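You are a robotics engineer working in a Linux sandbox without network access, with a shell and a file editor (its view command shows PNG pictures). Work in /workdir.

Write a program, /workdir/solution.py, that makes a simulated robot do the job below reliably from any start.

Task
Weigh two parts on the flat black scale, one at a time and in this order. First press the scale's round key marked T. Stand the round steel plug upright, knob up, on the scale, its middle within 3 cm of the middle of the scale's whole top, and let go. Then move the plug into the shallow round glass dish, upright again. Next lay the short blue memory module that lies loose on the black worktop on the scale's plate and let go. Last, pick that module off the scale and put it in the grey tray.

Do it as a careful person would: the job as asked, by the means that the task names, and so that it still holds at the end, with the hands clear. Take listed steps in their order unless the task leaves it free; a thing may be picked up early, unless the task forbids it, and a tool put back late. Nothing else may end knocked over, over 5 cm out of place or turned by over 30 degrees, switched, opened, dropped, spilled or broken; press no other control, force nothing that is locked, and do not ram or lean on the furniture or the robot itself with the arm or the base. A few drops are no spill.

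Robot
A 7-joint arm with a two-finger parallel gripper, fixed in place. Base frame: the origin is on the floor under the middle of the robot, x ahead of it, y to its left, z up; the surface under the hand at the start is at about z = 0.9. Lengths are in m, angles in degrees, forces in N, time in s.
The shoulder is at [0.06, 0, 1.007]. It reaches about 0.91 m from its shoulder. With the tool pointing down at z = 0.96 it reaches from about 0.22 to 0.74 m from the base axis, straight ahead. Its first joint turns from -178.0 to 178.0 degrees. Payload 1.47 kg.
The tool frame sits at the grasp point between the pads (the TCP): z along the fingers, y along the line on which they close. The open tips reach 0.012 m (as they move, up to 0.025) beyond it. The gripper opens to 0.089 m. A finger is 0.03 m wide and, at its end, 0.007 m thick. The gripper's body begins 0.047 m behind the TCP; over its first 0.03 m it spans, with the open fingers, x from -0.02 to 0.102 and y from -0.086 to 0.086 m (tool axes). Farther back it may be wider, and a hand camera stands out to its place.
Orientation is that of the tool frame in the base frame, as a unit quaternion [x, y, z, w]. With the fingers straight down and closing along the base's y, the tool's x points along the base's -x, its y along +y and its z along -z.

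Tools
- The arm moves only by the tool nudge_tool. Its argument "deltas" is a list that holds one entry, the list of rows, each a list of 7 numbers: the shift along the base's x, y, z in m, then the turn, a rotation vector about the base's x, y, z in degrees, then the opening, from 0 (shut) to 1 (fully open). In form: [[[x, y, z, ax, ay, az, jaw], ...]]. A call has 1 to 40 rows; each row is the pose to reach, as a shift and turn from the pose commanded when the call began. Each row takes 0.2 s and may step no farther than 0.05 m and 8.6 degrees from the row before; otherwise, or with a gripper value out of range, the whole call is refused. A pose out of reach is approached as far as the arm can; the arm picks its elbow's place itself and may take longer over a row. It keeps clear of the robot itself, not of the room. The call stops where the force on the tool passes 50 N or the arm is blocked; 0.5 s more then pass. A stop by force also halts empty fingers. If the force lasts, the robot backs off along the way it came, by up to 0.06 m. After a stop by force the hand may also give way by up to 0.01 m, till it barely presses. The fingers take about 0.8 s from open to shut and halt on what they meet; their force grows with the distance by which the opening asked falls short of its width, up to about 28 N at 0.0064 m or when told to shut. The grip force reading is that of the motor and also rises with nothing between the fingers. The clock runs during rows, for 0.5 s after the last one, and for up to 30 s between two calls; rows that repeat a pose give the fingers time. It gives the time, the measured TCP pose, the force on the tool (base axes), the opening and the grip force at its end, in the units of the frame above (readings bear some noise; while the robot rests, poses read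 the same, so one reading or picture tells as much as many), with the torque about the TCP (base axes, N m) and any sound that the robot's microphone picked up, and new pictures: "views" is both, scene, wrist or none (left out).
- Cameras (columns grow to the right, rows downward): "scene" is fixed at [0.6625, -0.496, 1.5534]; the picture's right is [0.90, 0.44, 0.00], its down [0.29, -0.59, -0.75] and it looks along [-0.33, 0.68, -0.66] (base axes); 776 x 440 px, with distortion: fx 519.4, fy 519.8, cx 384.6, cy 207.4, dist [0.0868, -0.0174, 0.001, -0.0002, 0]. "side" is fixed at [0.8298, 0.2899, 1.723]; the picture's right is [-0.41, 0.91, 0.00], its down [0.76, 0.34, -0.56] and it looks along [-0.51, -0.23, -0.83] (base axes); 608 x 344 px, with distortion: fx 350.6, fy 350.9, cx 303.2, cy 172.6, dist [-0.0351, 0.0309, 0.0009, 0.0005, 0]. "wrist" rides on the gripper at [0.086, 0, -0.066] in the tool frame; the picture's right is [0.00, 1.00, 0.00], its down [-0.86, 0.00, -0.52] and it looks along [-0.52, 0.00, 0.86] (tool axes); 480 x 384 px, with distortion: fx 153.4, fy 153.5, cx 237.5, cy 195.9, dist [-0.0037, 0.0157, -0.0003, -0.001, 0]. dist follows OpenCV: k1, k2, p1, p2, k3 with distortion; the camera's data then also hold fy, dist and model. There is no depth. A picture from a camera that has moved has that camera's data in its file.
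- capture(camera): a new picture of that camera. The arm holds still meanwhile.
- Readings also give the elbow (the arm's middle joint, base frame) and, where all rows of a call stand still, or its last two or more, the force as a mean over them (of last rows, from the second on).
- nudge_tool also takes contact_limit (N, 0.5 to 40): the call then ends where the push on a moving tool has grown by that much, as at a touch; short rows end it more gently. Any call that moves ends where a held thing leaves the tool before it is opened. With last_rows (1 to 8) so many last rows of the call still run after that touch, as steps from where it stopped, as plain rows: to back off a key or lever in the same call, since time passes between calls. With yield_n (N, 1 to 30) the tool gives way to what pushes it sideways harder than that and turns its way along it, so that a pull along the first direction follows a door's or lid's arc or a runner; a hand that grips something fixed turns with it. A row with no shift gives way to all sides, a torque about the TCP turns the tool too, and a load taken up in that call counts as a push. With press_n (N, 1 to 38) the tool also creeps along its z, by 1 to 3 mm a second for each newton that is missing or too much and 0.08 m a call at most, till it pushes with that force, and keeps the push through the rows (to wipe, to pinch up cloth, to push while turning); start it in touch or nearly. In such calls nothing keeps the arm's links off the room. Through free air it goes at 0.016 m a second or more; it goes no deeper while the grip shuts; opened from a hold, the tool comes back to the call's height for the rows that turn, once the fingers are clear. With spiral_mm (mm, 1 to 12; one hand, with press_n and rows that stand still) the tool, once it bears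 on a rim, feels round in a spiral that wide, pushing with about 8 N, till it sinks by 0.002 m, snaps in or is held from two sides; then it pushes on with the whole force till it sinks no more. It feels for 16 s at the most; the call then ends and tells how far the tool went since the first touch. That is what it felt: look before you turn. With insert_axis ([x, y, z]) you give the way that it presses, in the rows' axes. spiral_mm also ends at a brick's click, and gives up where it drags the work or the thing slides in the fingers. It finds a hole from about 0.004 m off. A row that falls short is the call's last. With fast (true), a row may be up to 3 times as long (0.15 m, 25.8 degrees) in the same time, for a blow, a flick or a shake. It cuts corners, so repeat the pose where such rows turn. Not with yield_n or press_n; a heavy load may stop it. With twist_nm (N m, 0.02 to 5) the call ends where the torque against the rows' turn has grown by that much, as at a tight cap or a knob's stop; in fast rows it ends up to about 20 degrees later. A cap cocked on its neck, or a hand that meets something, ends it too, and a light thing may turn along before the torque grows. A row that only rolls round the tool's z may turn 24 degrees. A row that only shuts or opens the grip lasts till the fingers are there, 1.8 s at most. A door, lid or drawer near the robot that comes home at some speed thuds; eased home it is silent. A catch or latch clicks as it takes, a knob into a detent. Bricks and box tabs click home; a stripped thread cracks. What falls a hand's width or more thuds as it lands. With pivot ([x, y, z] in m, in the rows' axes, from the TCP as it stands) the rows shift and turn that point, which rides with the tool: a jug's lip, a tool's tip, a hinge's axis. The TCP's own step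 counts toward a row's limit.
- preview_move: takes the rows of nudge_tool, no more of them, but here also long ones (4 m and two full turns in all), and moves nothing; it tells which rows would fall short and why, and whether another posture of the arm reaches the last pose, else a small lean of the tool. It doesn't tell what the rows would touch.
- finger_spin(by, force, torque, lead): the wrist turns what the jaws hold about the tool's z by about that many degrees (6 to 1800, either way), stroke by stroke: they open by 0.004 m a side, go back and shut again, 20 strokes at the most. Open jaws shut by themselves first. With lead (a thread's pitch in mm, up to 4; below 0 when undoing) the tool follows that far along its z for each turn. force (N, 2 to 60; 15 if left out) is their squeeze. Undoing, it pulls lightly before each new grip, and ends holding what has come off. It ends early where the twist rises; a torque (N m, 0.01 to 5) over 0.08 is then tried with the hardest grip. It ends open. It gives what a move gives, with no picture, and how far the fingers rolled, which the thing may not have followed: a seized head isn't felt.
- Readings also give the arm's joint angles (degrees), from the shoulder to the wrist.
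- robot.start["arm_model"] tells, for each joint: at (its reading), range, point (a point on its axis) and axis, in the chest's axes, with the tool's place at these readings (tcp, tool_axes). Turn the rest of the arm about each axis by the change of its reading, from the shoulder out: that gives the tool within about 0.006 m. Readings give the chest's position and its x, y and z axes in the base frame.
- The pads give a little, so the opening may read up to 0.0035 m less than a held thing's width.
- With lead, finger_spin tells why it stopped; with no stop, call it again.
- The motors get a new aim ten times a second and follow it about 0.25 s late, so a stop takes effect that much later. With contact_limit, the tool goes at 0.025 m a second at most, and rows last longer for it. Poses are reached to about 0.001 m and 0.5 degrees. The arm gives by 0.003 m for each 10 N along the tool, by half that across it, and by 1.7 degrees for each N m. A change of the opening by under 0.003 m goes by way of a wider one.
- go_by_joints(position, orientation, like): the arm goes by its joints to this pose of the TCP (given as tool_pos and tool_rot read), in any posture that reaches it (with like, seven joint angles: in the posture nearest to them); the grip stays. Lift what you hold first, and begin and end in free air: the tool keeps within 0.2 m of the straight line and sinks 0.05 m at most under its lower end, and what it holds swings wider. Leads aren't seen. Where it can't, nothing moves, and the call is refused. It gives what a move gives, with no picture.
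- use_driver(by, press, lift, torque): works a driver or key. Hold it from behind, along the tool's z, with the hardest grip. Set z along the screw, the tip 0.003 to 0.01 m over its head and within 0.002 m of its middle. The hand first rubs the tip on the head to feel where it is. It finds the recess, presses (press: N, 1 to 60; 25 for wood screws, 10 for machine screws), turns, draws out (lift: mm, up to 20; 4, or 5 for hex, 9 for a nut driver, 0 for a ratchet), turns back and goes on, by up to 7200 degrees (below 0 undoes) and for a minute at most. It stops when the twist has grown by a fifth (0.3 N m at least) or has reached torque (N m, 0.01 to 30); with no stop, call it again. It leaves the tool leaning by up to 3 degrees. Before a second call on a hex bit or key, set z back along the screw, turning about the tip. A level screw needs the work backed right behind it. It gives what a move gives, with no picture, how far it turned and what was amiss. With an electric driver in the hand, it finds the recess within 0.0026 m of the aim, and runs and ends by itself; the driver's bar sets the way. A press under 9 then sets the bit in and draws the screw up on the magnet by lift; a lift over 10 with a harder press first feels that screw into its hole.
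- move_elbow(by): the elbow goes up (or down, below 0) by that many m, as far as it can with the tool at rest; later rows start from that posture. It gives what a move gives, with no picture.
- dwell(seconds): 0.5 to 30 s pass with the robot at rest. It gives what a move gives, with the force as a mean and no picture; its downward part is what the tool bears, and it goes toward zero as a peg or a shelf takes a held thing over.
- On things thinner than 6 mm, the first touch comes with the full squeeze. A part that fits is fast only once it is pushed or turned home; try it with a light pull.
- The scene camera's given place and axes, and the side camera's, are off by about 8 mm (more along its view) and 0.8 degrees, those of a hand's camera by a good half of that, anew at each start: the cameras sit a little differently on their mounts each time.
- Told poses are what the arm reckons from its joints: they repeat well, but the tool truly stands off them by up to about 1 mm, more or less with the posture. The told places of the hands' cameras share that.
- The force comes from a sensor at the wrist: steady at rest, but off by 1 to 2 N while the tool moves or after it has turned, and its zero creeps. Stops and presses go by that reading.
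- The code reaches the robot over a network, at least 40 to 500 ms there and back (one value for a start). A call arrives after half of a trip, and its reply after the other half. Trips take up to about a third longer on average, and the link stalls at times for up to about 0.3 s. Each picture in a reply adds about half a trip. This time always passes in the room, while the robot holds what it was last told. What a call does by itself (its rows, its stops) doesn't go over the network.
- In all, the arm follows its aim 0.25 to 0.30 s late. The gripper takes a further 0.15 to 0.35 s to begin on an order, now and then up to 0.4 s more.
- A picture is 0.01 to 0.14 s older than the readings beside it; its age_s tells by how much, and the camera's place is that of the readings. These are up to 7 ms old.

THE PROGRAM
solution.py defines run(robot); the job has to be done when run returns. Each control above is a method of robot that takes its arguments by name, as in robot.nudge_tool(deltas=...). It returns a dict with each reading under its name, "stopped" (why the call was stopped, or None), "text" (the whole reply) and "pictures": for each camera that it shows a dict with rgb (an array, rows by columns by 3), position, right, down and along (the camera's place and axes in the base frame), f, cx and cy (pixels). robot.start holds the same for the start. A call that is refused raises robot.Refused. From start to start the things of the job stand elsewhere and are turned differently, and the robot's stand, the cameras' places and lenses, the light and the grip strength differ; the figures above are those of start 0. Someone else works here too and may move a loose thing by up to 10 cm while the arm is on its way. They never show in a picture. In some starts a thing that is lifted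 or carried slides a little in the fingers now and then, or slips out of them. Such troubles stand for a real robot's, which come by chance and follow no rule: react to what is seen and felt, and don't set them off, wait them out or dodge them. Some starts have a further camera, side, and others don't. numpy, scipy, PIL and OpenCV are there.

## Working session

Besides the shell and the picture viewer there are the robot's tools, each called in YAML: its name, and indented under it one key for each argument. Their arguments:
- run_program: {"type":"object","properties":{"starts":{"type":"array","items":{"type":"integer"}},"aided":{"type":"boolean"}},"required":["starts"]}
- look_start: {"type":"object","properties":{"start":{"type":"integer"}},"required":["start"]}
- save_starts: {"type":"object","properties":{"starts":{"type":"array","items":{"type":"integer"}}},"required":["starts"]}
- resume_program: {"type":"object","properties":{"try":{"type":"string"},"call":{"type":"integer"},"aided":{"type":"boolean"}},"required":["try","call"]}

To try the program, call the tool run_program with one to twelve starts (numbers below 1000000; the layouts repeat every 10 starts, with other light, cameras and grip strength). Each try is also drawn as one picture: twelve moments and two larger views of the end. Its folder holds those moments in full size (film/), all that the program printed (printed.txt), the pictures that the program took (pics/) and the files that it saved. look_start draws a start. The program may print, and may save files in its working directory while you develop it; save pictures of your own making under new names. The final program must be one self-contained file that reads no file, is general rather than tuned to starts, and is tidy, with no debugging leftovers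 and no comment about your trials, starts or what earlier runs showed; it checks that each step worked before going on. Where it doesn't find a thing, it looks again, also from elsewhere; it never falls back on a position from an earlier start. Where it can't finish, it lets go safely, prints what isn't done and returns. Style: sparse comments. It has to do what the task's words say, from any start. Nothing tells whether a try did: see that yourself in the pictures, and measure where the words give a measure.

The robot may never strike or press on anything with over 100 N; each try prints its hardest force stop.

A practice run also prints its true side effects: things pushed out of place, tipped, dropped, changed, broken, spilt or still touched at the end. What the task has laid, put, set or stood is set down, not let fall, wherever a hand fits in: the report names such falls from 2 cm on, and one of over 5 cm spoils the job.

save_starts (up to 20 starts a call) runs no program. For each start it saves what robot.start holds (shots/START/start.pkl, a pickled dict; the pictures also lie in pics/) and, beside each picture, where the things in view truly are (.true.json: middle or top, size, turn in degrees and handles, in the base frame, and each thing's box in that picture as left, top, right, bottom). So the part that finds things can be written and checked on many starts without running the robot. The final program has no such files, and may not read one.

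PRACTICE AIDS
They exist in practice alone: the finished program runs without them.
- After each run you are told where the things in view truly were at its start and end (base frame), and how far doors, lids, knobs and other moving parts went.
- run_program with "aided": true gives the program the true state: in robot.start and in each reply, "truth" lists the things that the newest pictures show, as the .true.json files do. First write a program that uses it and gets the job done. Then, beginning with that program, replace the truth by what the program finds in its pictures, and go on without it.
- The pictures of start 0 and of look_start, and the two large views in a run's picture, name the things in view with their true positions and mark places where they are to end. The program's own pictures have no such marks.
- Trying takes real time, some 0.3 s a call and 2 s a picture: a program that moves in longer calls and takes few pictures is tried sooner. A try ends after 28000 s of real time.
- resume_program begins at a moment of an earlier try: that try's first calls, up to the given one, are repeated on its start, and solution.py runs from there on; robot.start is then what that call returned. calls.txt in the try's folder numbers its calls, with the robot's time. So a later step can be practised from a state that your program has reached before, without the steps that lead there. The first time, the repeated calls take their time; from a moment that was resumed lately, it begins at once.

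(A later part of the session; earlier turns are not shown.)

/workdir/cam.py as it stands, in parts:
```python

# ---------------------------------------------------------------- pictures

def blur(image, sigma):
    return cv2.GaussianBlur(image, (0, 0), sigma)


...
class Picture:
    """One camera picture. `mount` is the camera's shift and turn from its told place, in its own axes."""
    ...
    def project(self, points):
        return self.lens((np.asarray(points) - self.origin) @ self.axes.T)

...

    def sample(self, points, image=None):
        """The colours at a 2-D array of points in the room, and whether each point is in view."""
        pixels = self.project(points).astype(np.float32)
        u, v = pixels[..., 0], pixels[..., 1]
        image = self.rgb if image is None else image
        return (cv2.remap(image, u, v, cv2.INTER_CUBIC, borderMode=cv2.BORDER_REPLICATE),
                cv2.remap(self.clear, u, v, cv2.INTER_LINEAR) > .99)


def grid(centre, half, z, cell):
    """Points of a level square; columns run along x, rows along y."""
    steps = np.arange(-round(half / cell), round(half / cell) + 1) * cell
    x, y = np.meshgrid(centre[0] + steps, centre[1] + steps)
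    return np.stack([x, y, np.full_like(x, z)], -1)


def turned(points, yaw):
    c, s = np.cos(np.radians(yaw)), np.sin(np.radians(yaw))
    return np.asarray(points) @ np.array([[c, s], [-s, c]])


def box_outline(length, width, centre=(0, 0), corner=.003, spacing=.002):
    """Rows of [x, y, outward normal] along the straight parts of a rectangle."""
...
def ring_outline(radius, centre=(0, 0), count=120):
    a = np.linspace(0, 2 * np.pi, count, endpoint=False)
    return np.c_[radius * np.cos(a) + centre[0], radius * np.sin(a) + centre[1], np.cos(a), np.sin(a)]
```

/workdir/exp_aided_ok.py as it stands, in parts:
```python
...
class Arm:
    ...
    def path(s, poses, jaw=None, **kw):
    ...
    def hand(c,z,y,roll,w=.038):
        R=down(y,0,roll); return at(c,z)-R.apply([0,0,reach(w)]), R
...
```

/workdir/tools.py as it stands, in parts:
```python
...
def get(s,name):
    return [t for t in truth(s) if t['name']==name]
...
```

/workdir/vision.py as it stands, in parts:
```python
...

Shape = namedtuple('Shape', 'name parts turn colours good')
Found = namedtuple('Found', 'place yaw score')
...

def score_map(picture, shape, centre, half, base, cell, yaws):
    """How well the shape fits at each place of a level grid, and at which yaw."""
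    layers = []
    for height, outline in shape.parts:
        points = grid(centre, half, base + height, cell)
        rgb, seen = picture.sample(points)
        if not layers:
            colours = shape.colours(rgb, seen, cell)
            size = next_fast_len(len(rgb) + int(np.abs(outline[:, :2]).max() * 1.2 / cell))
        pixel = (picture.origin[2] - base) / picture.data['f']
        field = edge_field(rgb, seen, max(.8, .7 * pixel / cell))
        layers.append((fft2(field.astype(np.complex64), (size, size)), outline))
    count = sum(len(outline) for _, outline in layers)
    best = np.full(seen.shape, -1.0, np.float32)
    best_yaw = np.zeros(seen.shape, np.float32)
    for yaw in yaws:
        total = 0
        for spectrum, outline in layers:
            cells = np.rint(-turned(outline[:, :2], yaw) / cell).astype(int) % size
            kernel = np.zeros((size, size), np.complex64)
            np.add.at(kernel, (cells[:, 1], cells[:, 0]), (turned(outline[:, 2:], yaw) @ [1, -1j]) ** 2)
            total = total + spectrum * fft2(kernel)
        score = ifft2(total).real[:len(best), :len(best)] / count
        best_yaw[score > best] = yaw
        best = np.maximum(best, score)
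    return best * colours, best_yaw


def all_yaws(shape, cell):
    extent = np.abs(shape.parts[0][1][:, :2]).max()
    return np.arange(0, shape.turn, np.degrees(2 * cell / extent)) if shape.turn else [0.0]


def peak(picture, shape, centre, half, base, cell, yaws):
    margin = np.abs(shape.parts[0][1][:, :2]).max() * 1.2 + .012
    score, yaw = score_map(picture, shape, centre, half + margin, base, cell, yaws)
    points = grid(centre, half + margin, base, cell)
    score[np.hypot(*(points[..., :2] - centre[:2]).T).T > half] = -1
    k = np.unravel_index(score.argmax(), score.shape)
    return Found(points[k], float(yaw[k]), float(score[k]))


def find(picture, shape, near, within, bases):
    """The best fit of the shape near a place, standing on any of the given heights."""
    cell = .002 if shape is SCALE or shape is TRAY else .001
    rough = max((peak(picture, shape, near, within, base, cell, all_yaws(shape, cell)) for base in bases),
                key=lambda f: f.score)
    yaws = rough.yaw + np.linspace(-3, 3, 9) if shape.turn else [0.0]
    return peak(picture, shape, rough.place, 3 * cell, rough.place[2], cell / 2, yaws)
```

```bash
cd /workdir; cat > head.py <<'EOF'
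"""Weighs the steel plug and the blue memory module on the bench scale and puts them away."""
from collections import namedtuple

import cv2
import numpy as np
from scipy.fft import fft2, ifft2, next_fast_len
from scipy.optimize import least_squares
from scipy.spatial.transform import Rotation

TABLE = 0.9
SHOULDER = np.array([0.06, 0, 0])
MAX_OPENING = 0.0889
CLEAR_HEIGHT = 1.0              # of the TCP, when the empty hand crosses the bench
CARRY_HEIGHT = 0.943            # of a held thing's underside: just over the tray's rim
ATTEMPTS = 8

SCALE_HEIGHT = 0.018
DISPLAY_SIZE = (0.0245, 0.0606)
DISPLAY_TO_MIDDLE = 0.085
DISPLAY_TO_PLATE = 0.104
DISPLAY_TO_KEY = 0.055
KEY_HEIGHT = 0.021
PLUG_RADIUS = 0.034
PLUG_DISC_HEIGHT = 0.0065
PLUG_JAWS = 0.044
DISH_HEIGHT = 0.015
DISH_DEPTH = 0.011
MODULE_SIZE = (0.068, 0.030)
MODULE_JAWS = 0.038
TRAY_SIZE = (0.19, 0.124)
TRAY_HEIGHT = 0.032
TRAY_FLOOR = 0.004


class Missed(Exception):
    """A step did not come off and may be tried again."""


class Slipped(Missed):
    pass


class NotFound(Exception):
    pass


def check(condition, trouble):
    if not condition:
        raise Missed(trouble)


def at(p, z):
    return np.array([p[0], p[1], z], float)


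def distance(p, q):
    return float(np.hypot(p[0] - q[0], p[1] - q[1]))


def heading(deg):
    return np.array([np.cos(np.radians(deg)), np.sin(np.radians(deg)), 0.0])


def azimuth(p):
    return np.degrees(np.arctan2(p[1] - SHOULDER[1], p[0] - SHOULDER[0]))


def turned(points, yaw):
    c, s = np.cos(np.radians(yaw)), np.sin(np.radians(yaw))
    return np.asarray(points) @ np.array([[c, s], [-s, c]])

EOF
cat > arm.py <<'EOF'

# ---------------------------------------------------------------- the arm

def attitude(yaw, pitch=0.0, roll=0.0):
    """Fingers down, camera on the side opposite to heading(yaw); pitch raises the camera."""
    return Rotation.from_euler('ZYX', [yaw, 180 + pitch, roll], degrees=True)


def level(p, z, yaw):
    return np.r_[at(p, z), yaw, 0, 0]


def easy_yaw(p):
    """A yaw that trails the camera along the bench, away from the tall things at its back."""
    return azimuth(p) + 80


def lined_up(p, yaw):
    """The yaw along the same line that the last joint reaches at this place."""
    lowest = azimuth(p) + 15
    return lowest + (yaw - lowest) % 180


def tip_reach(width):
    """How far the fingertips stand out beyond the TCP at this opening."""
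    return np.interp(width, [0, .018, .03, .04, .049, .062, .071, .089],
                     [.0256, .026, .0258, .0252, .0243, .022, .0196, .0135])


def tips_at(p, z, yaw, width, roll=0.0):
    return np.r_[at(p, z) - attitude(yaw, 0, roll).apply([0, 0, tip_reach(width)]), yaw, 0, roll]


class Arm:
    """A pose is [x, y, z, yaw, pitch, roll]; yaw runs on unwrapped, as the last joint does."""

    def __init__(self, robot):
        self.robot = robot
        self.reply = robot.start
        self.width = self.opening
        self.grip = None
        self.pose = self.measured(180 - self.reply['joint angles'][6] + azimuth(self.position))

    @property
    def opening(self):
        return self.reply['opening']

    @property
    def position(self):
        return np.array(self.reply['tool_pos'], float)

    @property
    def rotation(self):
        return Rotation.from_quat(self.reply['tool_rot'])

    def measured(self, yaw):
        turn, pitch, roll = (attitude(yaw).inv() * self.rotation).as_euler('ZYX', degrees=True)
        return np.r_[self.position, yaw - turn, pitch, roll]

    def tips(self):
        """Height of each fingertip's lowest edge, the one on the tool's +y side first."""
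        w = self.opening
        return np.array([min(self.rotation.apply([0, side * (w / 2 + t), tip_reach(w)])[2] for t in (0, .007))
                         for side in (1, -1)]) + self.position[2]

    def unwind(self, p):
        """Goes by the joints to a posture with the elbow up and the last joint mid-range."""
        yaw, az = easy_yaw(p), azimuth(p)
        self.reply = self.robot.go_by_joints(position=p.tolist(), orientation=attitude(yaw).as_quat().tolist(),
                                             like=[float(az), -5, 0, 90, 0, 95, float(180 - yaw + az)])
        self.pose = self.measured(yaw)

    def follow(self, poses, width=None, picture=False, **options):
        """Runs through the poses; returns False if the robot stopped on the way."""
        if width is not None:
            self.width = width
        jaw = float(np.clip(self.width / MAX_OPENING, 0, 1))
        while poses:
            count = 1
            while count < min(40, len(poses)) and abs(poses[count][3] - self.pose[3]) < 160:
                count += 1
            part, poses = poses[:count], poses[count:]
            back = attitude(*self.pose[3:]).inv()
            rows = [[*(q[:3] - self.pose[:3]), *(attitude(*q[3:]) * back).as_rotvec(degrees=True), jaw]
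                    for q in part]
            if picture and not poses:
                options['views'] = 'wrist'
            self.reply = self.robot.nudge_tool(deltas=[np.array(rows).tolist()], **options)
            stopped = self.reply['stopped']
            self.pose = self.measured((self.pose[3] + part[-1][3]) / 2) if stopped else part[-1].copy()
            if self.grip and ('left the' in (stopped or '') or self.opening < self.grip / 2):
                self.grip = None
                raise Slipped('it slipped out of the fingers')
            if stopped:
                return False
        return True

    def move(self, pose=None, step=.035, rest=0, **options):
        pose = self.pose if pose is None else pose
        change = pose - self.pose
        count = int(np.ceil(max(1, np.linalg.norm(change[:3]) / step, np.abs(change[3:]).sum() / 7.5)))
        poses = [self.pose + change * k / count for k in range(1, count + 1)]
        return self.follow(poses + [pose] * rest, **options)

    def shift(self, dz, **options):
        return self.move(self.pose + [0, 0, dz, 0, 0, 0], **options)

    def rise(self):
        if self.pose[2] < CLEAR_HEIGHT:
            self.shift(CLEAR_HEIGHT - self.pose[2])

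    def travel(self, pose, **options):
        """The empty hand crosses over high; a held thing stays low, so that it cannot fall far."""
        if not self.grip and distance(pose, self.pose) > .04:
            self.rise()
            if pose[2] < CLEAR_HEIGHT:
                check(self.move(np.r_[at(pose, CLEAR_HEIGHT), pose[3:]]), 'the way was blocked')
        check(self.move(pose, **options), 'the way was blocked')

    def touch(self, pose, force=2.5, step=.0006):
        """Creeps toward the pose; returns whether something was met."""
        return not self.move(pose, step=step, contact_limit=force)

    def lower(self, expected, lowest, force=2.5):
        """Goes straight down till something is met, creeping from a little above the expected TCP height."""
        def down_to(z):
            return np.r_[at(self.pose, z), self.pose[3:]]

        if self.pose[2] > expected + .009 and self.touch(down_to(expected + .008), force + 1.5, .003):
            return True
        return self.touch(down_to(lowest), force)

    def grasp(self, narrowest, widest):
        self.move(width=0)
        check(narrowest < self.opening < widest, 'the fingers did not close on it')
        self.grip = self.opening

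    def release(self, width):
        self.grip = None
        self.move(width=width)
        self.shift(.012, step=.004)
        self.rise()

EOF
python - <<'EOF'
s=open('/workdir/cam.py').read()
s=s.replace('''def turned(points, yaw):
    c, s = np.cos(np.radians(yaw)), np.sin(np.radians(yaw))
    return np.asarray(points) @ np.array([[c, s], [-s, c]])


''','')
s=s.replace('''    def sample(self, points, image=None):''','''    def sample(self, points):''')
s=s.replace('''        image = self.rgb if image is None else image
        return (cv2.remap(image,''','''        return (cv2.remap(self.rgb,''')
open('/workdir/cam.py','w').write(s+'\n')

s=open('/workdir/vision.py').read()
a=s.index("Shape = namedtuple"); b=s.index("def score_map")
s=s[:a]+'''# parts: (height over what it stands on, outline); turn: the angle after which it looks the same;
# bases: the heights that it may stand on; cell: the grid's fineness; good: the least score that counts.
Shape = namedtuple('Shape', 'name parts turn colours bases cell good')
Found = namedtuple('Found', 'place yaw score picture')

DISPLAY_OUTLINE = box_outline(*DISPLAY_SIZE, spacing=.0015)
SCALE_OUTLINE = np.r_[DISPLAY_OUTLINE, box_outline(.22, .17, (DISPLAY_TO_MIDDLE, 0), .02, .005)]
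TRAY_OUTLINE = np.concatenate([box_outline(*np.subtract(TRAY_SIZE, rim), corner=.012, spacing=.004)
                               for rim in (0, .009)])
MODULE_OUTLINE = np.concatenate([
    box_outline(*MODULE_SIZE, spacing=.0015), [[x, -.0118, 0, 1] for x in np.linspace(-.03, .03, 24)],
    *(box_outline(.0105, .0085, (x, y), .002, .003) for x in (-.0245, .0245) for y in (-.0042, .0068))])

SCALE = Shape('scale', [(SCALE_HEIGHT, SCALE_OUTLINE)], 360, scale_colours, [TABLE], .002, .55)
DISPLAY = Shape('display', [(SCALE_HEIGHT, DISPLAY_OUTLINE)], 180, scale_colours, [TABLE], .001, .5)
PLUG = Shape('plug', [(.002, ring_outline(PLUG_RADIUS)), (.006, ring_outline(.0275, count=50))], 0, plug_colours,
             [TABLE, TABLE + TRAY_FLOOR, TABLE + SCALE_HEIGHT], .001, .5)
DISH = Shape('dish', [(DISH_HEIGHT, ring_outline(.037))], 0, dish_colours, [TABLE], .001, .45)
TRAY = Shape('tray', [(TRAY_HEIGHT, TRAY_OUTLINE)], 180, tray_colours, [TABLE], .002, .48)
MODULE = Shape('module', [(.002, MODULE_OUTLINE)], 360, module_colours,
               [TABLE + .003, TABLE + SCALE_HEIGHT], .001, .28)


'''+s[b:]
a=s.index("def peak(")
s=s[:a]+'''def peak(picture, shape, centre, half, base, cell, yaws):
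    margin = np.abs(shape.parts[0][1][:, :2]).max() * 1.2 + .012
    score, yaw = score_map(picture, shape, centre, half + margin, base, cell, yaws)
    points = grid(centre, half + margin, base, cell)
    score[np.linalg.norm(points[..., :2] - centre[:2], axis=-1) > half] = -1
    k = np.unravel_index(score.argmax(), score.shape)
    return Found(points[k], float(yaw[k]), float(score[k]), picture)


def find(picture, shape, near, within):
    """The best fit of the shape near a place."""
    cell = shape.cell
    rough = max((peak(picture, shape, near, within, base, cell, all_yaws(shape, cell)) for base in shape.bases),
                key=lambda found: found.score)
    yaws = rough.yaw + np.linspace(-3, 3, 9) if shape.turn else [0.0]
    return peak(picture, shape, rough.place, 3 * cell, rough.place[2], cell / 2, yaws)


def search(pictures, shape):
    """Places within reach where several of the pictures agree on the shape, the likeliest first."""
    centre, half, cell = (.38, .15), .5, max(.002, 1.5 * shape.cell)
    points = grid(centre, half, TABLE, cell)
    slack = cv2.getStructuringElement(cv2.MORPH_ELLIPSE, (2 * round(.016 / cell) + 1,) * 2)
    votes = np.zeros(points.shape[:2], np.float32)
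    for base in shape.bases:
        scores = [score_map(picture, shape, centre, half, base, cell, all_yaws(shape, cell))[0]
                  for picture in pictures]
        votes = np.maximum(votes, sum(np.maximum(cv2.dilate(score, slack) / shape.good - .6, 0) for score in scores))
    radius = np.linalg.norm(points[..., :2] - SHOULDER[:2], axis=-1)
    votes = blur(votes, .006 / cell) * (radius > .18) * (radius < .78)
    least = max(.5, .6 * votes.max())
    places = []
    while len(places) < 3 and votes.max() > least:
        places.append(points[np.unravel_index(votes.argmax(), votes.shape)])
        votes[np.linalg.norm(points[..., :2] - places[-1][:2], axis=-1) < .1] = 0
    return places


def display_edges(picture, points, normals, span):
    """The pixels where the bright display ends along each normal, their normals, and which are trustworthy."""
    rgb, seen = picture.sample(points[:, None] + np.linspace(-span, span, 41)[:, None] * normals[:, None])
    fall = -np.gradient(cv2.GaussianBlur(rgb[..., 1], (0, 0), 1.5, sigmaY=.01), axis=1)
    k = np.clip(fall.argmax(1), 1, 39)
    before, top, after = (fall[np.arange(len(k)), k + d] for d in (-1, 0, 1))
    k = k + np.clip(.5 * (before - after) / np.minimum(before - 2 * top + after, -1e-6), -1, 1)
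    edge = points + (k / 20 - 1)[:, None] * span * normals
    pixels = picture.project(edge)
    along = picture.project(edge + .001 * np.cross([0, 0, 1], normals)) - pixels
    across = along[:, ::-1] * [1, -1] / np.linalg.norm(along, axis=1, keepdims=True)
    return pixels, across, seen.all(1) & (top > .3 * np.median(top))


def fit_mount(views):
    """The wrist camera's true mount, from several views of the scale's display, and the misfit in pixels."""
    def outline(x, y, yaw, size=DISPLAY_SIZE):
        points = turned(DISPLAY_OUTLINE[:, :2] * size / DISPLAY_SIZE, yaw) + [x, y]
        return (np.insert(points, 2, TABLE + SCALE_HEIGHT, axis=1),
                np.insert(turned(DISPLAY_OUTLINE[:, 2:], yaw), 2, 0, axis=1))

    def misfit(q):
        points = outline(*q[6:9], q[9:])[0]
        errors = []
        for view, (pixels, across, usable) in zip(views, edges):
            view.picture.place(q[:6])
            errors.append(((view.picture.project(points) - pixels) * across).sum(1)[usable])
        return np.concatenate(errors)

    first = views[0].yaw
    edges = [display_edges(view.picture, *outline(*view.place[:2], first + (view.yaw - first + 90) % 180 - 90), .004)
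             for view in views]
    q = np.r_[np.zeros(6), views[0].place[:2], first, DISPLAY_SIZE]
    for _ in range(3):
        q = least_squares(lambda q: np.r_[misfit(q), q[:3] / .013, q[3:6] / .027], q, loss='soft_l1', f_scale=.3,
                          x_scale=np.r_[[.001] * 8, 1, .001, .001]).x
        error = float(np.median(np.abs(misfit(q))))
        edges = [display_edges(view.picture, *outline(*q[6:9], q[9:]), .003) for view in views]
    return q[:6], error


def free_end(tray):
    """The place for the module: that half of the tray's floor which shows the least colour."""
    ends = [tray.place + side * .042 * heading(tray.yaw) for side in (1, -1)]

    def clutter(end):
        rgb, seen = tray.picture.sample(grid(end, .032, TABLE + TRAY_FLOOR, .001))
        rgb = blur(rgb, 1)
        return np.mean(np.where(seen, np.ptp(rgb, axis=-1) > .2 * (rgb.mean(-1) + 20), .05))

    return min(ends, key=clutter)

'''
open('/workdir/vision.py','w').write(s)
EOF
cat > job.py <<'EOF'

# ---------------------------------------------------------------- looking about

class Lookout:
    """Finds things roughly in a survey of the bench, and exactly with the wrist camera close up."""

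    # radius, height and turn of the hand, and the azimuths at which it stops
    SURVEYS = [(.42, 1.11, 80, (70, 45, 20, -5)), (.40, 1.13, 40, (80, 55, 30, 5, -15)),
               (.38, 1.12, 125, (75, 50, 25, 0))]

    def __init__(self, robot, arm):
        self.robot = robot
        self.arm = arm
        self.mount = np.zeros(6)
        self.surveys = 0
        self.fixed_views = []
        self.wrist_views = []
        self.last = {}

    def capture(self, camera):
        return self.robot.capture(camera=camera)['pictures'][camera]

    def snap(self, pose):
        self.arm.travel(pose, rest=1, picture=True)
        data = (self.arm.reply.get('pictures') or {}).get('wrist') or self.capture('wrist')
        return Picture(data, self.mount, self.arm.opening)

    def survey(self):
        radius, height, turn, azimuths = self.SURVEYS[self.surveys % len(self.SURVEYS)]
        self.surveys += 1
        self.arm.rise()
        self.arm.move(np.r_[at(self.arm.pose, height), self.arm.pose[3:]], width=0)
        self.wrist_views = []
        for az in azimuths:
            self.wrist_views.append(self.snap(level(SHOULDER + radius * heading(az), height, az + turn)))
            if az == azimuths[0]:
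                self.fixed_views = [Picture(self.capture(camera)) for camera in ('scene', 'side')
                                    if camera in self.robot.start['pictures']]

    def look(self, shape, place, height, turn=80, offset=.03):
        """Looks at a place, and once more from closer by if the thing stands aside; None if it is not seen."""
        for _ in range(3):
            yaw = azimuth(place) + turn
            found = find(self.snap(level(place + offset * heading(yaw), height, yaw)), shape, place, .12)
            centred = distance(found.place, place) < .025
            if centred and found.score >= shape.good:
                self.last[shape.name] = found.place
                return found
            if centred or found.score < .75 * shape.good:
                break
            place = found.place
        return None

    def guesses(self, shape):
        if shape.name in self.last:
            yield self.last[shape.name]
        elif self.wrist_views:
            yield from search(self.wrist_views + self.fixed_views, shape)[:1]
        for _ in self.SURVEYS:
            self.survey()
            yield from search(self.wrist_views + self.fixed_views, shape)

    def locate(self, shape):
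        for place in self.guesses(shape):
            for turn in (80, 35):
                found = self.look(shape, place, 1.04, turn)
                if found:
                    return found
        raise NotFound(f'the {shape.name} was not found')

    def calibrate(self):
        scale = self.locate(SCALE)
        views = [find(scale.picture, DISPLAY, scale.place, .01)]
        for turn, height, offset in ((110, .99, .07), (200, 1.04, .06), (110, 1.08, 0), (155, 1.02, .04)):
            yaw = azimuth(scale.place) + turn
            picture = self.snap(level(scale.place + offset * heading(yaw), height, yaw))
            views.append(find(picture, DISPLAY, scale.place, .025))
        views = [view for view in views if view.score >= DISPLAY.good]
        check(len(views) >= 3, "the scale's display was not seen clearly")
        mount, error = fit_mount(views)
        check(error < .6, 'the views of the display did not agree')
        self.mount = mount
        for picture in self.wrist_views:
            picture.place(mount)


# ---------------------------------------------------------------- the job

# hang: from the TCP down to the thing's underside; origin: the pose in which it was gripped
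Load = namedtuple('Load', 'shape hang jaws origin')


def in_tray(module, tray):
    offset = turned(module.place[:2] - tray.place[:2], -tray.yaw)
    return bool(np.all(np.abs(offset) < np.divide(TRAY_SIZE, 2) - .018))


class Job:
    def __init__(self, robot):
        self.robot = robot
        self.arm = Arm(robot)
        self.eyes = Lookout(robot, self.arm)
        self.load = None
        self.module_sent = False

    def get_ready(self):
        if not self.eyes.surveys:
            try:
                self.arm.unwind(at(SHOULDER + .4 * heading(25), 1.18))
            except self.robot.Refused:
                pass
        self.eyes.calibrate()

    def tare(self):
        arm = self.arm
        scale = self.eyes.locate(SCALE)
        key = scale.place + DISPLAY_TO_KEY * heading(scale.yaw - 90)
        pose = tips_at(key, TABLE + KEY_HEIGHT, easy_yaw(key), 0)
        arm.travel(pose + [0, 0, .025, 0, 0, 0], width=0)
        arm.lower(pose[2], pose[2] - .009, force=6)
        heard = arm.reply['text']
        arm.rise()
        check('click' in heard + arm.reply['text'], 'the key did not click')

    def weigh_plug(self):
        scale = self.eyes.locate(SCALE)
        self.pick_plug()
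        middle = scale.place + DISPLAY_TO_MIDDLE * heading(scale.yaw)
        self.set_down(middle, easy_yaw(middle), TABLE + SCALE_HEIGHT)
        self.confirm_on_scale(PLUG, DISPLAY_TO_MIDDLE)

    def store_plug(self):
        dish = self.eyes.locate(DISH)
        self.pick_plug()
        height = self.arm.pose[2]
        dish = (self.eyes.look(DISH, dish.place, height, 80, .06)
                or self.eyes.look(DISH, dish.place, height, 110, .06))
        check(dish, 'the dish was no longer there')
        self.seat_plug(dish)
        place = self.arm.position
        self.let_go()
        check(distance(self.eyes.locate(PLUG).place, place) < .012, 'the plug did not stay in the dish')

    def weigh_module(self):
        scale = self.eyes.locate(SCALE)
        self.pick_module(self.eyes.locate(MODULE))
        plate = scale.place + DISPLAY_TO_PLATE * heading(scale.yaw)
        self.set_down(plate, easy_yaw(plate), TABLE + SCALE_HEIGHT)
        self.confirm_on_scale(MODULE, DISPLAY_TO_PLATE)

    def store_module(self):
        tray = self.eyes.locate(TRAY)
        module = self.eyes.locate(MODULE)
        if in_tray(module, tray):
            return
        self.pick_module(module)
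        crosswise = lined_up(tray.place, tray.yaw + 90) - azimuth(tray.place)
        tray = self.eyes.look(TRAY._replace(good=.36), tray.place, self.arm.pose[2], crosswise, .035)
        check(tray, 'the tray was no longer there')
        place = free_end(tray)
        self.set_down(place, lined_up(place, tray.yaw), TABLE + TRAY_FLOOR)
        check(in_tray(self.eyes.locate(MODULE), self.eyes.locate(TRAY)), 'the module is not in the tray')

    def confirm_on_scale(self, shape, from_display):
        self.robot.dwell(seconds=2)
        thing = self.eyes.locate(shape)
        scale = self.eyes.locate(SCALE)
        check(distance(thing.place, scale.place + from_display * heading(scale.yaw)) < .02,
              f'the {shape.name} is not in its place on the scale')

    def pick_plug(self):
        """Rests the fingertips on the plug's disc, either side of the knob, and grips from just above it."""
        arm = self.arm
        plug = self.eyes.locate(PLUG)
        arm.move(width=PLUG_JAWS)
        plug = self.eyes.look(PLUG, plug.place, plug.place[2] + .08, offset=.02)
        check(plug, 'the plug was not seen from close up')
        pose = tips_at(plug.place, plug.place[2] + PLUG_DISC_HEIGHT, arm.pose[3], PLUG_JAWS)
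        arm.travel(pose + [0, 0, .035, 0, 0, 0])
        met = arm.lower(pose[2], TABLE + tip_reach(PLUG_JAWS) - .002)
        check(met and arm.position[2] < pose[2] + .01, 'the fingers did not get down beside the knob')
        underside = arm.tips().min() - PLUG_DISC_HEIGHT
        arm.shift(.0025)
        arm.grasp(.015, .025)
        self.lift(Load(PLUG, arm.position[2] - underside, PLUG_JAWS, arm.pose.copy()))

    def pick_module(self, module):
        """Feels the ground under each finger, so that both come down beside the thin board's edges."""
        arm = self.arm
        arm.move(width=MODULE_JAWS)
        turn = lined_up(module.place, module.yaw) - azimuth(module.place)
        module = self.eyes.look(MODULE, module.place, module.place[2] + .07, turn, .02)
        check(module, 'the module was not seen from close up')
        yaw = arm.pose[3] + (module.yaw - arm.pose[3] + 90) % 180 - 90

        def feel(above, expected, roll):
            pose = tips_at(module.place, expected, yaw, MODULE_JAWS, roll)
            arm.move(pose + [0, 0, above, 0, 0, 0])
            check(arm.lower(pose[2], pose[2] + TABLE - expected - .006), 'nothing was felt beside the module')
            tips = arm.tips()
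            return tips

        first = feel(.04, module.place[2] + .003, 10)
        arm.shift(.008)
        second = feel(.012, first.min(), -10)
        arm.shift(.008)
        ground = np.minimum(first, second)
        slope = np.degrees(np.arctan2(ground[1] - ground[0], MODULE_JAWS))
        underside = feel(.007, ground.mean(), np.clip(.8 * slope, -20, 20)).mean()
        arm.grasp(.026, .033)
        self.lift(Load(MODULE, arm.position[2] - underside, MODULE_JAWS, arm.pose.copy()))

    def lift(self, load):
        self.load = load
        self.arm.shift(.009, step=.003)
        self.arm.move(level(self.arm.pose, CARRY_HEIGHT + load.hang, self.arm.pose[3]))

    def set_down(self, place, yaw, surface):
        arm = self.arm
        height = surface + self.load.hang
        arm.travel(level(place, arm.pose[2], yaw))
        met = arm.lower(height, height - .008)
        check(met and arm.position[2] < height + .011, f'the {self.load.shape.name} found no level place')
        self.let_go()

    def let_go(self):
        load, self.load = self.load, None
        self.eyes.last[load.shape.name] = self.arm.position
        if load.shape is MODULE:
            self.arm.grip = None
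            self.arm.shift(.001)    # opening fingers that touch the ground would drag it
        self.arm.release(load.jaws)

    def seat_plug(self, dish):
        """The plug barely fits: it goes in tilted, draws the dish along by its low edge and is then levelled."""
        arm = self.arm
        yaw, rim = arm.pose[3], TABLE + DISH_HEIGHT
        arm.travel(level(dish.place + .012 * heading(yaw), arm.pose[2], yaw))
        met = arm.lower(rim + self.load.hang, rim + self.load.hang - .007)
        hang = arm.position[2] - rim
        check(met and hang < self.load.hang + .012, "the dish's rim was not felt")

        def edge_at(ahead, depth, tilt):
            edge = at(dish.place, rim - depth) + ahead * heading(yaw)
            return np.r_[edge - attitude(yaw, tilt).apply([-PLUG_RADIUS, 0, hang]), yaw, tilt, 0]

        arm.shift(.007)
        arm.move(edge_at(.028, -.007, 15))
        arm.touch(edge_at(.028, .005, 15), 3, .001)
        ahead = .038
        for _ in range(3):
            arm.move(edge_at(ahead, .005, 15), step=.0015)
            arm.follow([edge_at(ahead + .005 * k, .005, 15 * (1 - k)) for k in np.linspace(0, 1, 21)],
                       contact_limit=2.5)
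            ahead += .005
            met = arm.touch(edge_at(ahead - .0005, DISH_HEIGHT + .003, 0), step=.0008)
            depth = rim + hang - arm.position[2]
            if depth > DISH_DEPTH - .003:
                check(met and depth < DISH_DEPTH + .0028, 'the plug came down beside the dish')
                return
        raise Missed("the plug caught on the dish's rim")

    def clear_hand(self):
        """Puts back what is still held, or notes where it fell, and lifts the hand."""
        arm, load = self.arm, self.load
        if load and arm.grip:
            try:
                height = max(arm.pose[2], CARRY_HEIGHT + load.hang)
                arm.move(np.r_[at(arm.pose, height), arm.pose[3:]])
                arm.move(np.r_[at(load.origin, height), load.origin[3:]])
                arm.lower(load.origin[2], TABLE + load.hang - .004)
            except Slipped:
                pass
        if load:
            self.let_go()
        else:
            arm.release(max(arm.width, min(arm.opening + .008, MAX_OPENING)))

    def attempt(self, step):
        """Repeats a step till it has worked; returns what went wrong last if it never does."""
        trouble = None
        for _ in range(ATTEMPTS):
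            try:
                step()
                return None
            except NotFound as error:
                self.clear_hand()
                return str(error)
            except (Missed, self.robot.Refused) as error:
                trouble = str(error)
                self.clear_hand()
        return trouble


def run(robot):
    job = Job(robot)
    steps = [('find the scale', job.get_ready),
             ('press the T key', job.tare),
             ('stand the plug on the scale', job.weigh_plug),
             ('put the plug in the dish', job.store_plug),
             ('lay the module on the scale', job.weigh_module),
             ('put the module in the tray', job.store_module)]
    for k, (name, step) in enumerate(steps):
        trouble = job.attempt(step)
        if trouble:
            print(f'Stopped because {trouble}. Not done: ' + '; '.join(name for name, _ in steps[k:]) + '.')
            break
    else:
        print('All steps are done.')
    job.arm.rise()
EOF
cat > dev_log.py <<'EOF'


# ---- dev logging
_LOG=open('log.txt','w'); _R=[None]; _T={}; _N=[0]
def _log(*a):
    r=_R[0]; print(f"[{r.arm.reply['time_s']:.0f}]" if r else '',*a,file=_LOG,flush=True)
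_NAMES={'plug':'plug','dish':'glass dish','module':'laptop memory module','tray':'laptop tray','scale':'bench scale pan','display':'bench scale pan'}
_find=find
def find(picture,shape,near,within):
    f=_find(picture,shape,near,within); e=''
    for t in _R[0].arm.reply.get('truth',[]):
        if t['name']==_NAMES[shape.name] and not (shape.name=='module' and t['size'][2]<.0025):
            c=np.array(t.get('centre',t.get('top')))
            if shape.name in('scale','display'): c=c-.104*heading(45)
            e=f"err {1000*distance(c,f.place):.1f}"
    _log('  find',shape.name,f.place.round(3),f'y{f.yaw:.0f} s{f.score:.2f} d{1000*distance(near,f.place):.0f}',e); return f
_search=search
def search(p,shape):
    r=_search(p,shape); _log('  search',shape.name,[q[:2].round(3).tolist() for q in r]); return r
_fit=fit_mount
def fit_mount(v):
    m,e=_fit(v); _log('  mount',m.round(5).tolist(),round(e,2)); return m,e
_check=check
def check(c,t):
    if not c: _log('MISS',t,_R[0].arm.reply['stopped'],_R[0].arm.position,_R[0].arm.opening); print('MISS',t)
    _check(c,t)
_follow=Arm.follow
def _f(self,poses,*a,**k):
    try: ok=_follow(self,poses,*a,**k)
    except Slipped: _log('SLIP',self.position,self.opening); print('SLIP',self.position); raise
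    if not ok: _log('    stop',self.reply['stopped'][:28],self.pose.round(4).tolist(),'tips',self.tips().round(4))
    return ok
Arm.follow=_f
_grasp=Arm.grasp
def _g(self,*a):
    try: _grasp(self,*a)
    finally: _log('    grasp',self.opening)
Arm.grasp=_g
_att=Job.attempt
def _a(self,step):
    _R[0]=self; _log('STEP',step.__name__); return _att(self,step)
Job.attempt=_a
EOF
cat > build.sh <<'EOF'
#!/bin/bash
# build.sh        -> final solution.py ; build.sh dev [more patches] -> with logging
cd /workdir; cat head.py arm.py cam.py vision.py job.py > solution.py
if [ "$1" = dev ]; then shift; cat dev_log.py "$@" >> solution.py; fi
python -m pyflakes solution.py 2>/dev/null; python -c "import ast;ast.parse(open('solution.py').read())"; wc -l solution.py
EOF
chmod +x build.sh; ./build.sh dev
cat > t_s2.py <<'EOF'
from tools import *
import sys,time
exec(''.join(open(f+'.py').read() for f in ('head','arm','cam','vision')))
m='laptop memory module'
for s in (0,1,3,4,5,6):
    L=pickle.load(open(f'runs/006_start{s}/log.pkl','rb')); st=load(s); o=[]
    pics=[Picture(l['cam'],None,l['opening']) for l in L if l['tag']=='survey']+[Picture(st['pictures'][k]) for k in ('scene',)]
    for shape,name in [(SCALE,'bench scale pan'),(PLUG,'plug'),(DISH,'glass dish'),(TRAY,'laptop tray'),(MODULE,m)]:
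        c=L[3]['truth'][name]['c'].copy()
        if shape is SCALE: c=c-.104*heading(45)
        o.append((shape.name,[round(1000*distance(p,c)) for p in search(pics,shape)]))
    c=L[3]['truth']['bench scale pan']['c']-.104*heading(45)
    P=[Picture(l['cam'],None,l['opening']) for l in L if l['tag'] in('calib','scale')]
    V=[find(p,DISPLAY,c,.025) for p in P]
    mo,e=fit_mount(V[1:]); M=pickle.load(open('mounts.pkl','rb'))[s]
    print(s,o,[round(v.score,2) for v in V],[round(find(p,SCALE,c,.05).score,2) for p in P],((mo-M)*1000).round(1),round(e,2),flush=True)
EOF
python t_s2.py
```

```text
870 solution.py
0 [('scale', [6]), ('plug', [6]), ('dish', [8]), ('tray', [9]), ('module', [11])] [0.83, 0.95, 0.99, 0.98, 1.0] [0.59, 0.72, 0.67, 0.74, 0.82] [ 0.   0.3 -0.5  0.4 -0.  -0.2] 0.15
1 [('scale', [4]), ('plug', [8]), ('dish', [10]), ('tray', [14]), ('module', [9])] [0.77, 0.78, 0.94, 0.95, 0.93] [0.52, 0.69, 0.65, 0.76, 0.78] [ 0.2 -0.2  0.1 -0.7  0.3 -3.4] 0.1
3 [('scale', [14]), ('plug', [11]), ('dish', [8]), ('tray', [9]), ('module', [12])] [0.84, 1.0, 0.99, 0.96, 1.0] [0.63, 0.67, 0.62, 0.74, 0.77] [ 0.   0.2 -0.2  0.3 -0.4  1.3] 0.14
4 [('scale', [9]), ('plug', [6]), ('dish', [5]), ('tray', [7]), ('module', [6])] [0.87, 0.97, 0.96, 0.92, 0.99] [0.71, 0.7, 0.64, 0.71, 0.8] [-0.1  0.5 -0.6  0.7 -0.7  3.5] 0.18
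5 [('scale', [4]), ('plug', [5]), ('dish', [3]), ('tray', [4]), ('module', [5])] [0.96, 0.99, 1.0, 0.97, 1.01] [0.7, 0.71, 0.65, 0.74, 0.8] [ 0.2 -0.1 -0.2 -0.9 -0.7 -1.4] 0.14
6 [('scale', [5]), ('plug', [3]), ('dish', [4]), ('tray', [4]), ('module', [9])] [0.88, 0.92, 0.97, 0.96, 0.99] [0.73, 0.64, 0.61, 0.72, 0.72] [-0.1 -0.2  0.4 -0.5  0.5  0.9] 0.1
```

```bash
cd /workdir; sed -i 's/scale_colours, \[TABLE\], .002, .55)/scale_colours, [TABLE], .002, .48)/' vision.py; ./build.sh dev
```

```text
870 solution.py
```

run_program:
  starts: [7,8,9]
  aided: true

```text
start 7: the program ran to its end; ended at 294 s after 119 calls; force stops 0; side effects: none; picture: runs/007_start7/film.png
truly, at the start (base frame, m): bench scale tare button middle [0.614, -0.029, 0.919], slid to -0.0 (shut 0.0, open 0.002); plug middle [0.27, 0.231, 0.913], turned 132.0 degrees; bench scale pan top [0.649, 0.084, 0.918], turned -45.0 degrees; glass dish middle [0.389, 0.401, 0.907], turned 145.0 degrees; laptop memory module middle [0.631, 0.339, 0.905], turned 117.0 degrees; laptop tray middle [0.481, 0.255, 0.916], turned -45.0 degrees; laptop memory module middle [0.442, 0.267, 0.905], turned -38.0 degrees; memory module middle [0.458, 0.586, 0.933], turned -71.0 degrees; memory module middle [0.429, 0.601, 0.919], turned -71.0 degrees; memory module middle [0.442, 0.597, 0.919], turned -71.0 degrees; memory module middle [0.467, 0.591, 0.92], turned -71.0 degrees; flow cell middle [0.563, 0.524, 0.943], turned -66.0 degrees; slotted board rack middle [0.453, 0.6, 0.915], turned -71.0 degrees; white vent plug middle [0.537, 0.606, 1.034], turned -45.0 degrees; white vent plug middle [0.495, 0.636, 1.014], turned -45.0 degrees; bluish PTFE tubing middle [0.497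, 0.66, 1.057]
truly, at the end (base frame, m): bench scale tare button middle [0.614, -0.029, 0.919], slid to -0.0 (shut 0.0, open 0.002); plug middle [0.385, 0.408, 0.917], turned 135.0 degrees; bench scale pan top [0.649, 0.084, 0.918], turned -45.0 degrees; glass dish middle [0.385, 0.408, 0.907], turned 146.0 degrees; laptop memory module middle [0.511, 0.228, 0.906], turned 135.0 degrees; laptop tray middle [0.481, 0.255, 0.916], turned -45.0 degrees; laptop memory module middle [0.442, 0.267, 0.905], turned -38.0 degrees; memory module middle [0.626, 0.36, 0.902], turned -55.0 degrees; memory module middle [0.634, 0.403, 0.901], turned -54.0 degrees; thin PTFE tubing middle [0.607, 0.499, 0.972]; flow cell middle [0.563, 0.524, 0.943], turned -66.0 degrees; luer socket middle [0.64, 0.51, 1.048], turned -38.0 degrees; luer collar middle [0.642, 0.515, 1.056], turned -38.0 degrees; thick silicone tubing middle [0.723, 0.414, 0.969]; luer collar middle [0.676, 0.5, 1.007], turned -49.0 degrees; bench scale middle [0.636, 0.071, 0.909], turned -45.0 degrees
truly, parts that move: bench scale tare button slides from 0 (shut) to 2 (open) mm: -0 at the start, -0 to 1.5 on the way, -0 at the end; white tube clamp turns from 0 (shut) to 60 (open) degrees: -0 at the start, -0 to -0 on the way, -0 at the end; pump rotor turns from 0 (shut) to 360 (open) degrees: -0 at the start, -0 to -0 on the way, -0 at the end; right reagent cupboard door turns from 0 (shut) to 108 (open) degrees: 0 at the start, 0 to 0 on the way, 0 at the end; tube clamp catch slides from 0 (shut) to 5 (open) mm: -0 at the start, -0 to -0 on the way, -0 at the end
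All steps are done.

start 8: the program ran to its end; ended at 285 s after 122 calls; force stops 0; side effects: none; picture: runs/007_start8/film.png
truly, at the start (base frame, m): bench scale tare button middle [0.685, -0.1, 0.919], slid to -0.0 (shut 0.0, open 0.002); plug middle [0.485, 0.049, 0.913], turned -34.0 degrees; bench scale pan top [0.72, 0.013, 0.918], turned -45.0 degrees; glass dish middle [0.251, 0.292, 0.907], turned -13.0 degrees; laptop memory module middle [0.702, 0.268, 0.905], turned 117.0 degrees; laptop tray middle [0.523, 0.214, 0.916], turned -40.0 degrees; bench scale middle [0.707, 0.0, 0.909], turned -45.0 degrees
truly, at the end (base frame, m): plug middle [0.243, 0.298, 0.917], turned 22.0 degrees; bench scale pan top [0.72, 0.013, 0.918], turned -45.0 degrees; glass dish middle [0.243, 0.298, 0.907], turned -14.0 degrees; laptop memory module middle [0.702, 0.268, 0.905], turned 117.0 degrees; laptop tray middle [0.523, 0.214, 0.916], turned -40.0 degrees; memory module middle [0.701, 0.291, 0.902], turned -54.0 degrees; memory module middle [0.705, 0.332, 0.901], turned -54.0 degrees; thick silicone tubing middle [0.794, 0.343, 0.969]; laptop memory module middle [0.483, 0.223, 0.905], turned -33.0 degrees; white tube clamp middle [0.826, 0.374, 0.988], turned to -0.0 degrees (shut 0.0, open 60.0); thick silicone tubing middle [0.867, 0.33, 1.023]; bench scale middle [0.707, 0.0, 0.909], turned -45.0 degrees; luer socket middle [0.847, 0.365, 1.102], turned -41.0 degrees; pump cord middle [0.919, 0.181, 0.918]; pump power switch middle [0.878, 0.373, 1.047], turned to 14.0 degrees (shut -14.0, open 14.0); flow cell middle [0.634, 0.453, 0.943], turned -67.0 degrees
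truly, parts that move: bench scale tare button slides from 0 (shut) to 2 (open) mm: -0 at the start, -0 to 1.5 on the way, -0 at the end; white tube clamp turns from 0 (shut) to 60 (open) degrees: -0 at the start, -0 to -0 on the way, -0 at the end; pump power switch turns from -14 (shut) to 14 (open) degrees: 14 at the start, 14 to 14 on the way, 14 at the end
MISS the module was not seen from close up
MISS the module was not seen from close up
MISS the module was not seen from close up
MISS the module was not seen from close up
MISS the module was not seen from close up
MISS the module was not seen from close up
MISS the module was not seen from close up
MISS the module was not seen from close up
Stopped because the module was not seen from close up. Not done: lay the module on the scale; put the module in the tray.

start 9: the program ran to its end; ended at 302 s after 120 calls; force stops 0; side effects: none; picture: runs/007_start9/film.png
truly, at the start (base frame, m): bench scale tare button middle [0.579, -0.135, 0.919], slid to -0.0 (shut 0.0, open 0.002); plug middle [0.338, 0.03, 0.913], turned 30.0 degrees; bench scale pan top [0.614, -0.022, 0.918], turned -45.0 degrees; glass dish middle [0.137, 0.232, 0.907], turned 40.0 degrees; laptop memory module middle [0.596, 0.233, 0.905], turned 117.0 degrees; laptop tray middle [0.445, 0.149, 0.916], turned -45.0 degrees; laptop memory module middle [0.407, 0.161, 0.905], turned -38.0 degrees; bench scale middle [0.601, -0.035, 0.909], turned -45.0 degrees; memory module middle [0.594, 0.256, 0.902], turned -54.0 degrees; pump plug middle [0.802, -0.155, 1.07], turned -45.0 degrees
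truly, at the end (base frame, m): bench scale tare button middle [0.579, -0.135, 0.919], slid to -0.0 (shut 0.0, open 0.002); plug middle [0.13, 0.237, 0.917], turned 96.0 degrees; bench scale pan top [0.614, -0.022, 0.918], turned -45.0 degrees; glass dish middle [0.13, 0.237, 0.907], turned 40.0 degrees; laptop memory module middle [0.476, 0.116, 0.906], turned 135.0 degrees; laptop tray middle [0.445, 0.149, 0.916], turned -45.0 degrees; laptop memory module middle [0.407, 0.161, 0.905], turned -38.0 degrees; memory module middle [0.591, 0.254, 0.902], turned -54.0 degrees; memory module middle [0.599, 0.297, 0.901], turned -54.0 degrees; thin PTFE tubing middle [0.572, 0.393, 0.972]; flow cell middle [0.527, 0.418, 0.943], turned -66.0 degrees; luer collar middle [0.607, 0.409, 1.056], turned -38.0 degrees; thick silicone tubing middle [0.688, 0.308, 0.969]; bench scale middle [0.601, -0.035, 0.909], turned -45.0 degrees; luer collar middle [0.641, 0.394, 1.007], turned -49.0 degrees; luer socket middle [0.644, 0.395, 1.016], turned -49.0 degrees
truly, parts that move: bench scale tare button slides from 0 (shut) to 2 (open) mm: -0 at the start, -0 to 1.5 on the way, -0 at the end; white tube clamp turns from 0 (shut) to 60 (open) degrees: -0 at the start, -0 to -0 on the way, -0 at the end; pump rotor turns from 0 (shut) to 360 (open) degrees: -0 at the start, -0 to -0 on the way, -0 at the end; right reagent cupboard door turns from 0 (shut) to 108 (open) degrees: 0 at the start, 0 to 0 on the way, 0 at the end; left reagent cupboard door turns from 0 (shut) to 108 (open) degrees: 0 at the start, 0 to 0 on the way, 0 at the end; tube clamp catch slides from 0 (shut) to 5 (open) mm: -0 at the start, -0 to -0 on the way, -0 at the end
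All steps are done.
```

```bash
cd /workdir; cat runs/007_start8/log.txt | cut -c1-150 | head -75
```

```text
[0] STEP get_ready
[14]   search scale [[0.647, -0.054]]
[19]   find scale [ 0.647 -0.063  0.9  ] y46 s0.65 d9 err 2.5
[19]   find display [ 0.647 -0.063  0.9  ] y46 s0.94 d0 err 2.5
[22]   find display [ 0.648 -0.062  0.9  ] y46 s0.97 d1 err 1.8
[27]   find display [ 0.647 -0.059  0.9  ] y46 s0.96 d4 err 1.6
[30]   find display [ 0.648 -0.063  0.9  ] y46 s0.92 d1 err 2.2
[33]   find display [ 0.648 -0.061  0.9  ] y46 s0.95 d3 err 1.5
[33]   mount [0.00078, 0.00276, -0.00137, 0.00175, 0.00183, 0.00392] 0.2
[33] STEP tare
[36]   find scale [ 0.646 -0.061  0.9  ] y45 s0.67 d2 err 0.7
[47]     stop stopped in row 26: the force [0.6852, -0.1, 0.9433, 71.0353, 0.0666, 0.0933] tips [0.9177 0.9177]
[48] STEP weigh_plug
[50]   find scale [ 0.646 -0.061  0.9  ] y45 s0.68 d0 err 0.7
[50]   search plug [[0.486, 0.058]]
[58]   find plug [0.485 0.05  0.9  ] y0 s0.66 d8 err 1.0
[61]   find plug [0.484 0.051 0.9  ] y0 s0.70 d1 err 2.1
[70]     stop stopped in row 18: the force [0.4847, 0.0505, 0.9307, 86.6759, 0.0787, 0.0834] tips [0.9059 0.906 ]
[72]     grasp 0.0208
[83]     stop stopped in row 19: the force [0.7053, -0.0005, 0.9513, 79.7724, -0.235, -0.1024] tips [0.9254 0.9253]
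[91]   find plug [ 0.705 -0.001  0.918] y0 s0.69 d0 err 0.3
[93]   find scale [ 0.646 -0.061  0.9  ] y45 s0.69 d0 err 0.7
[93] STEP store_plug
[93]   search dish [[0.252, 0.298]]
[100]   find dish [0.249 0.293 0.9  ] y0 s0.46 d6 err 2.2
[105]   find plug [ 0.705 -0.001  0.918] y0 s0.69 d0 err 0.3
[107]   find plug [ 0.705 -0.     0.918] y0 s0.66 d1 err 0.5
[116]     stop stopped in row 18: the force [0.7052, -0.0005, 0.9488, 80.0219, 0.1614, 0.0141] tips [0.924 0.924]
[119]     grasp 0.0203
[126]   find dish [0.25  0.292 0.9  ] y0 s0.64 d1 err 1.5
[134]     stop stopped in row 18: the force [0.2404, 0.3002, 0.9481, 137.4396, -0.1068, -0.0416] tips [0.9221 0.9221]
[149]     stop stopped in row 10: the force [0.2429, 0.2983, 0.9372, 137.0359, -0.1067, -0.042] tips [0.9112 0.9112]
[155]   find plug [0.242 0.298 0.904] y0 s0.62 d1 err 1.1
[155] STEP weigh_module
[159]   find scale [ 0.646 -0.06   0.9  ] y45 s0.69 d1 err 0.7
[159]   search module [[0.7, 0.272]]
[167]   find module [0.698 0.268 0.903] y297 s0.47 d5 err 3.5
[171]   find module [0.716 0.268 0.903] y132 s0.05 d18 err 14.0
[171] MISS the module was not seen from close up None [0.6798 0.2069 0.9723] 0.038
[178]   find scale [ 0.646 -0.06   0.9  ] y44 s0.48 d0 err 0.7
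[182]   find scale [ 0.646 -0.06   0.9  ] y45 s0.69 d0 err 0.7
[186]   find module [0.698 0.268 0.903] y297 s0.50 d1 err 3.5
[190]   find module [0.716 0.268 0.903] y132 s0.05 d18 err 14.0
[190] MISS the module was not seen from close up None [0.6796 0.2074 0.9721] 0.038
[197]   find scale [ 0.646 -0.06   0.9  ] y44 s0.49 d0 err 0.7
[201]   find module [0.698 0.268 0.903] y297 s0.50 d1 err 3.5
[205]   find module [0.716 0.268 0.903] y132 s0.06 d18 err 14.5
[205] MISS the module was not seen from close up None [0.6792 0.207  0.972 ] 0.038
[212]   find scale [ 0.646 -0.06   0.9  ] y44 s0.49 d0 err 0.7
[217]   find module [0.699 0.268 0.903] y297 s0.50 d1 err 3.0
[220]   find module [0.713 0.266 0.903] y317 s0.04 d15 err 11.6
[220] MISS the module was not seen from close up None [0.68   0.2076 0.9718] 0.038
[228]   find scale [ 0.646 -0.06   0.9  ] y44 s0.48 d0 err 0.7
[232]   find module [0.698 0.268 0.903] y297 s0.48 d1 err 3.5
[236]   find module [0.715 0.268 0.903] y133 s0.05 d16 err 13.0
[236] MISS the module was not seen from close up None [0.6798 0.2073 0.9723] 0.038
[243]   find scale [ 0.646 -0.06   0.9  ] y44 s0.48 d0 err 0.7
[247]   find module [0.698 0.268 0.903] y297 s0.50 d1 err 3.5
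[250]   find module [0.715 0.268 0.903] y133 s0.05 d17 err 13.5
[250] MISS the module was not seen from close up None [0.6797 0.2073 0.9724] 0.038
[258]   find scale [ 0.646 -0.06   0.9  ] y44 s0.48 d0 err 0.7
[262]   find module [0.698 0.268 0.903] y297 s0.49 d0 err 3.5
[266]   find module [0.716 0.267 0.903] y132 s0.06 d18 err 14.5
[266] MISS the module was not seen from close up None [0.6793 0.2079 0.9724] 0.0377
[273]   find scale [ 0.646 -0.06   0.9  ] y44 s0.48 d0 err 0.7
[277]   find module [0.698 0.268 0.903] y297 s0.49 d0 err 3.5
[280]   find module [0.715 0.268 0.903] y133 s0.04 d17 err 13.5
[280] MISS the module was not seen from close up None [0.68   0.2076 0.9722] 0.0377
```

```bash
cd /workdir; awk '$2>150 && $2<185' runs/007_start8/calls.txt | cut -c1-200; ls runs/007_start8/pics | sed -n 20,34p; python -c "
from tools import *
import os
for f in sorted(glob.glob('runs/007_start8/pics/*wrist.json'))[17:26]:
    c=json.load(open(f)); r=np.array(c['right']); d=np.array(c['down']); a=np.array(c['along'])
    R=np.array([-.856*d-.517*a,r,-.517*d+.856*a]).T; tcp=np.array(c['position'])-R@[.0863,0,-.065]
    print(os.path.basename(f),tcp.round(3),R[:,2].round(2),np.degrees(np.arctan2(-R[1,0],-R[0,0])).round(1))
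"
```

```text
62 150.6 s nudge_tool
63 152.1 s nudge_tool
64 153.2 s nudge_tool
65 154.6 s nudge_tool
66 159.3 s nudge_tool
67 167.3 s nudge_tool
68 169.3 s nudge_tool
69 170.8 s nudge_tool
70 172.9 s nudge_tool
71 174.4 s nudge_tool
72 175.5 s nudge_tool
73 178.4 s nudge_tool
74 182.1 s nudge_tool
011_wrist.png
013_wrist.json
013_wrist.png
015_wrist.json
015_wrist.png
017_wrist.json
017_wrist.png
018_wrist.json
018_wrist.png
020_wrist.json
020_wrist.png
028_wrist.json
028_wrist.png
029_wrist.json
029_wrist.png
056_wrist.json [0.711 0.029 1.04 ] [-0.   -0.01 -1.  ] 79.9
059_wrist.json [0.708 0.019 0.998] [-0.   -0.01 -1.  ] 80.0
069_wrist.json [0.204 0.334 0.977] [-0.  0. -1.] 137.3
086_wrist.json [0.22  0.318 1.041] [ 0.   -0.01 -1.  ] 138.1
087_wrist.json [ 0.654 -0.033  1.04 ] [-0.   -0.01 -1.  ] 73.9
089_wrist.json [0.683 0.223 1.04 ] [ 0. -0. -1.] 96.3
092_wrist.json [0.679 0.207 0.973] [-0.  0. -1.] 109.7
096_wrist.json [ 0.644 -0.11   1.04 ] [ 0.01 -0.   -1.  ] 67.5
098_wrist.json [ 0.662 -0.123  1.04 ] [-0. -0. -1.] 22.3
```

```bash
cd /workdir; sed -n 85,92p runs/007_start8/calls.txt; cat head.py arm.py > solution.py; cat >> solution.py <<'EOF'
def run(robot):
    a=Arm(robot); print(a.pose.round(3), a.reply['joint angles'])
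    p=np.array([.7,.272,0]); y=easy_yaw(p)
    goal=level(p+.03*heading(y),1.04,y)
    a.move(goal); print(goal.round(3)); print(a.reply['text']); print({k:v for k,v in a.reply.items() if k not in ('text','pictures','truth')})
EOF
```

```text
85 206.8 s nudge_tool
86 208.4 s nudge_tool
87 209.5 s nudge_tool
88 212.4 s nudge_tool
89 217.0 s nudge_tool
90 218.9 s nudge_tool
91 220.3 s nudge_tool
92 222.5 s nudge_tool
```

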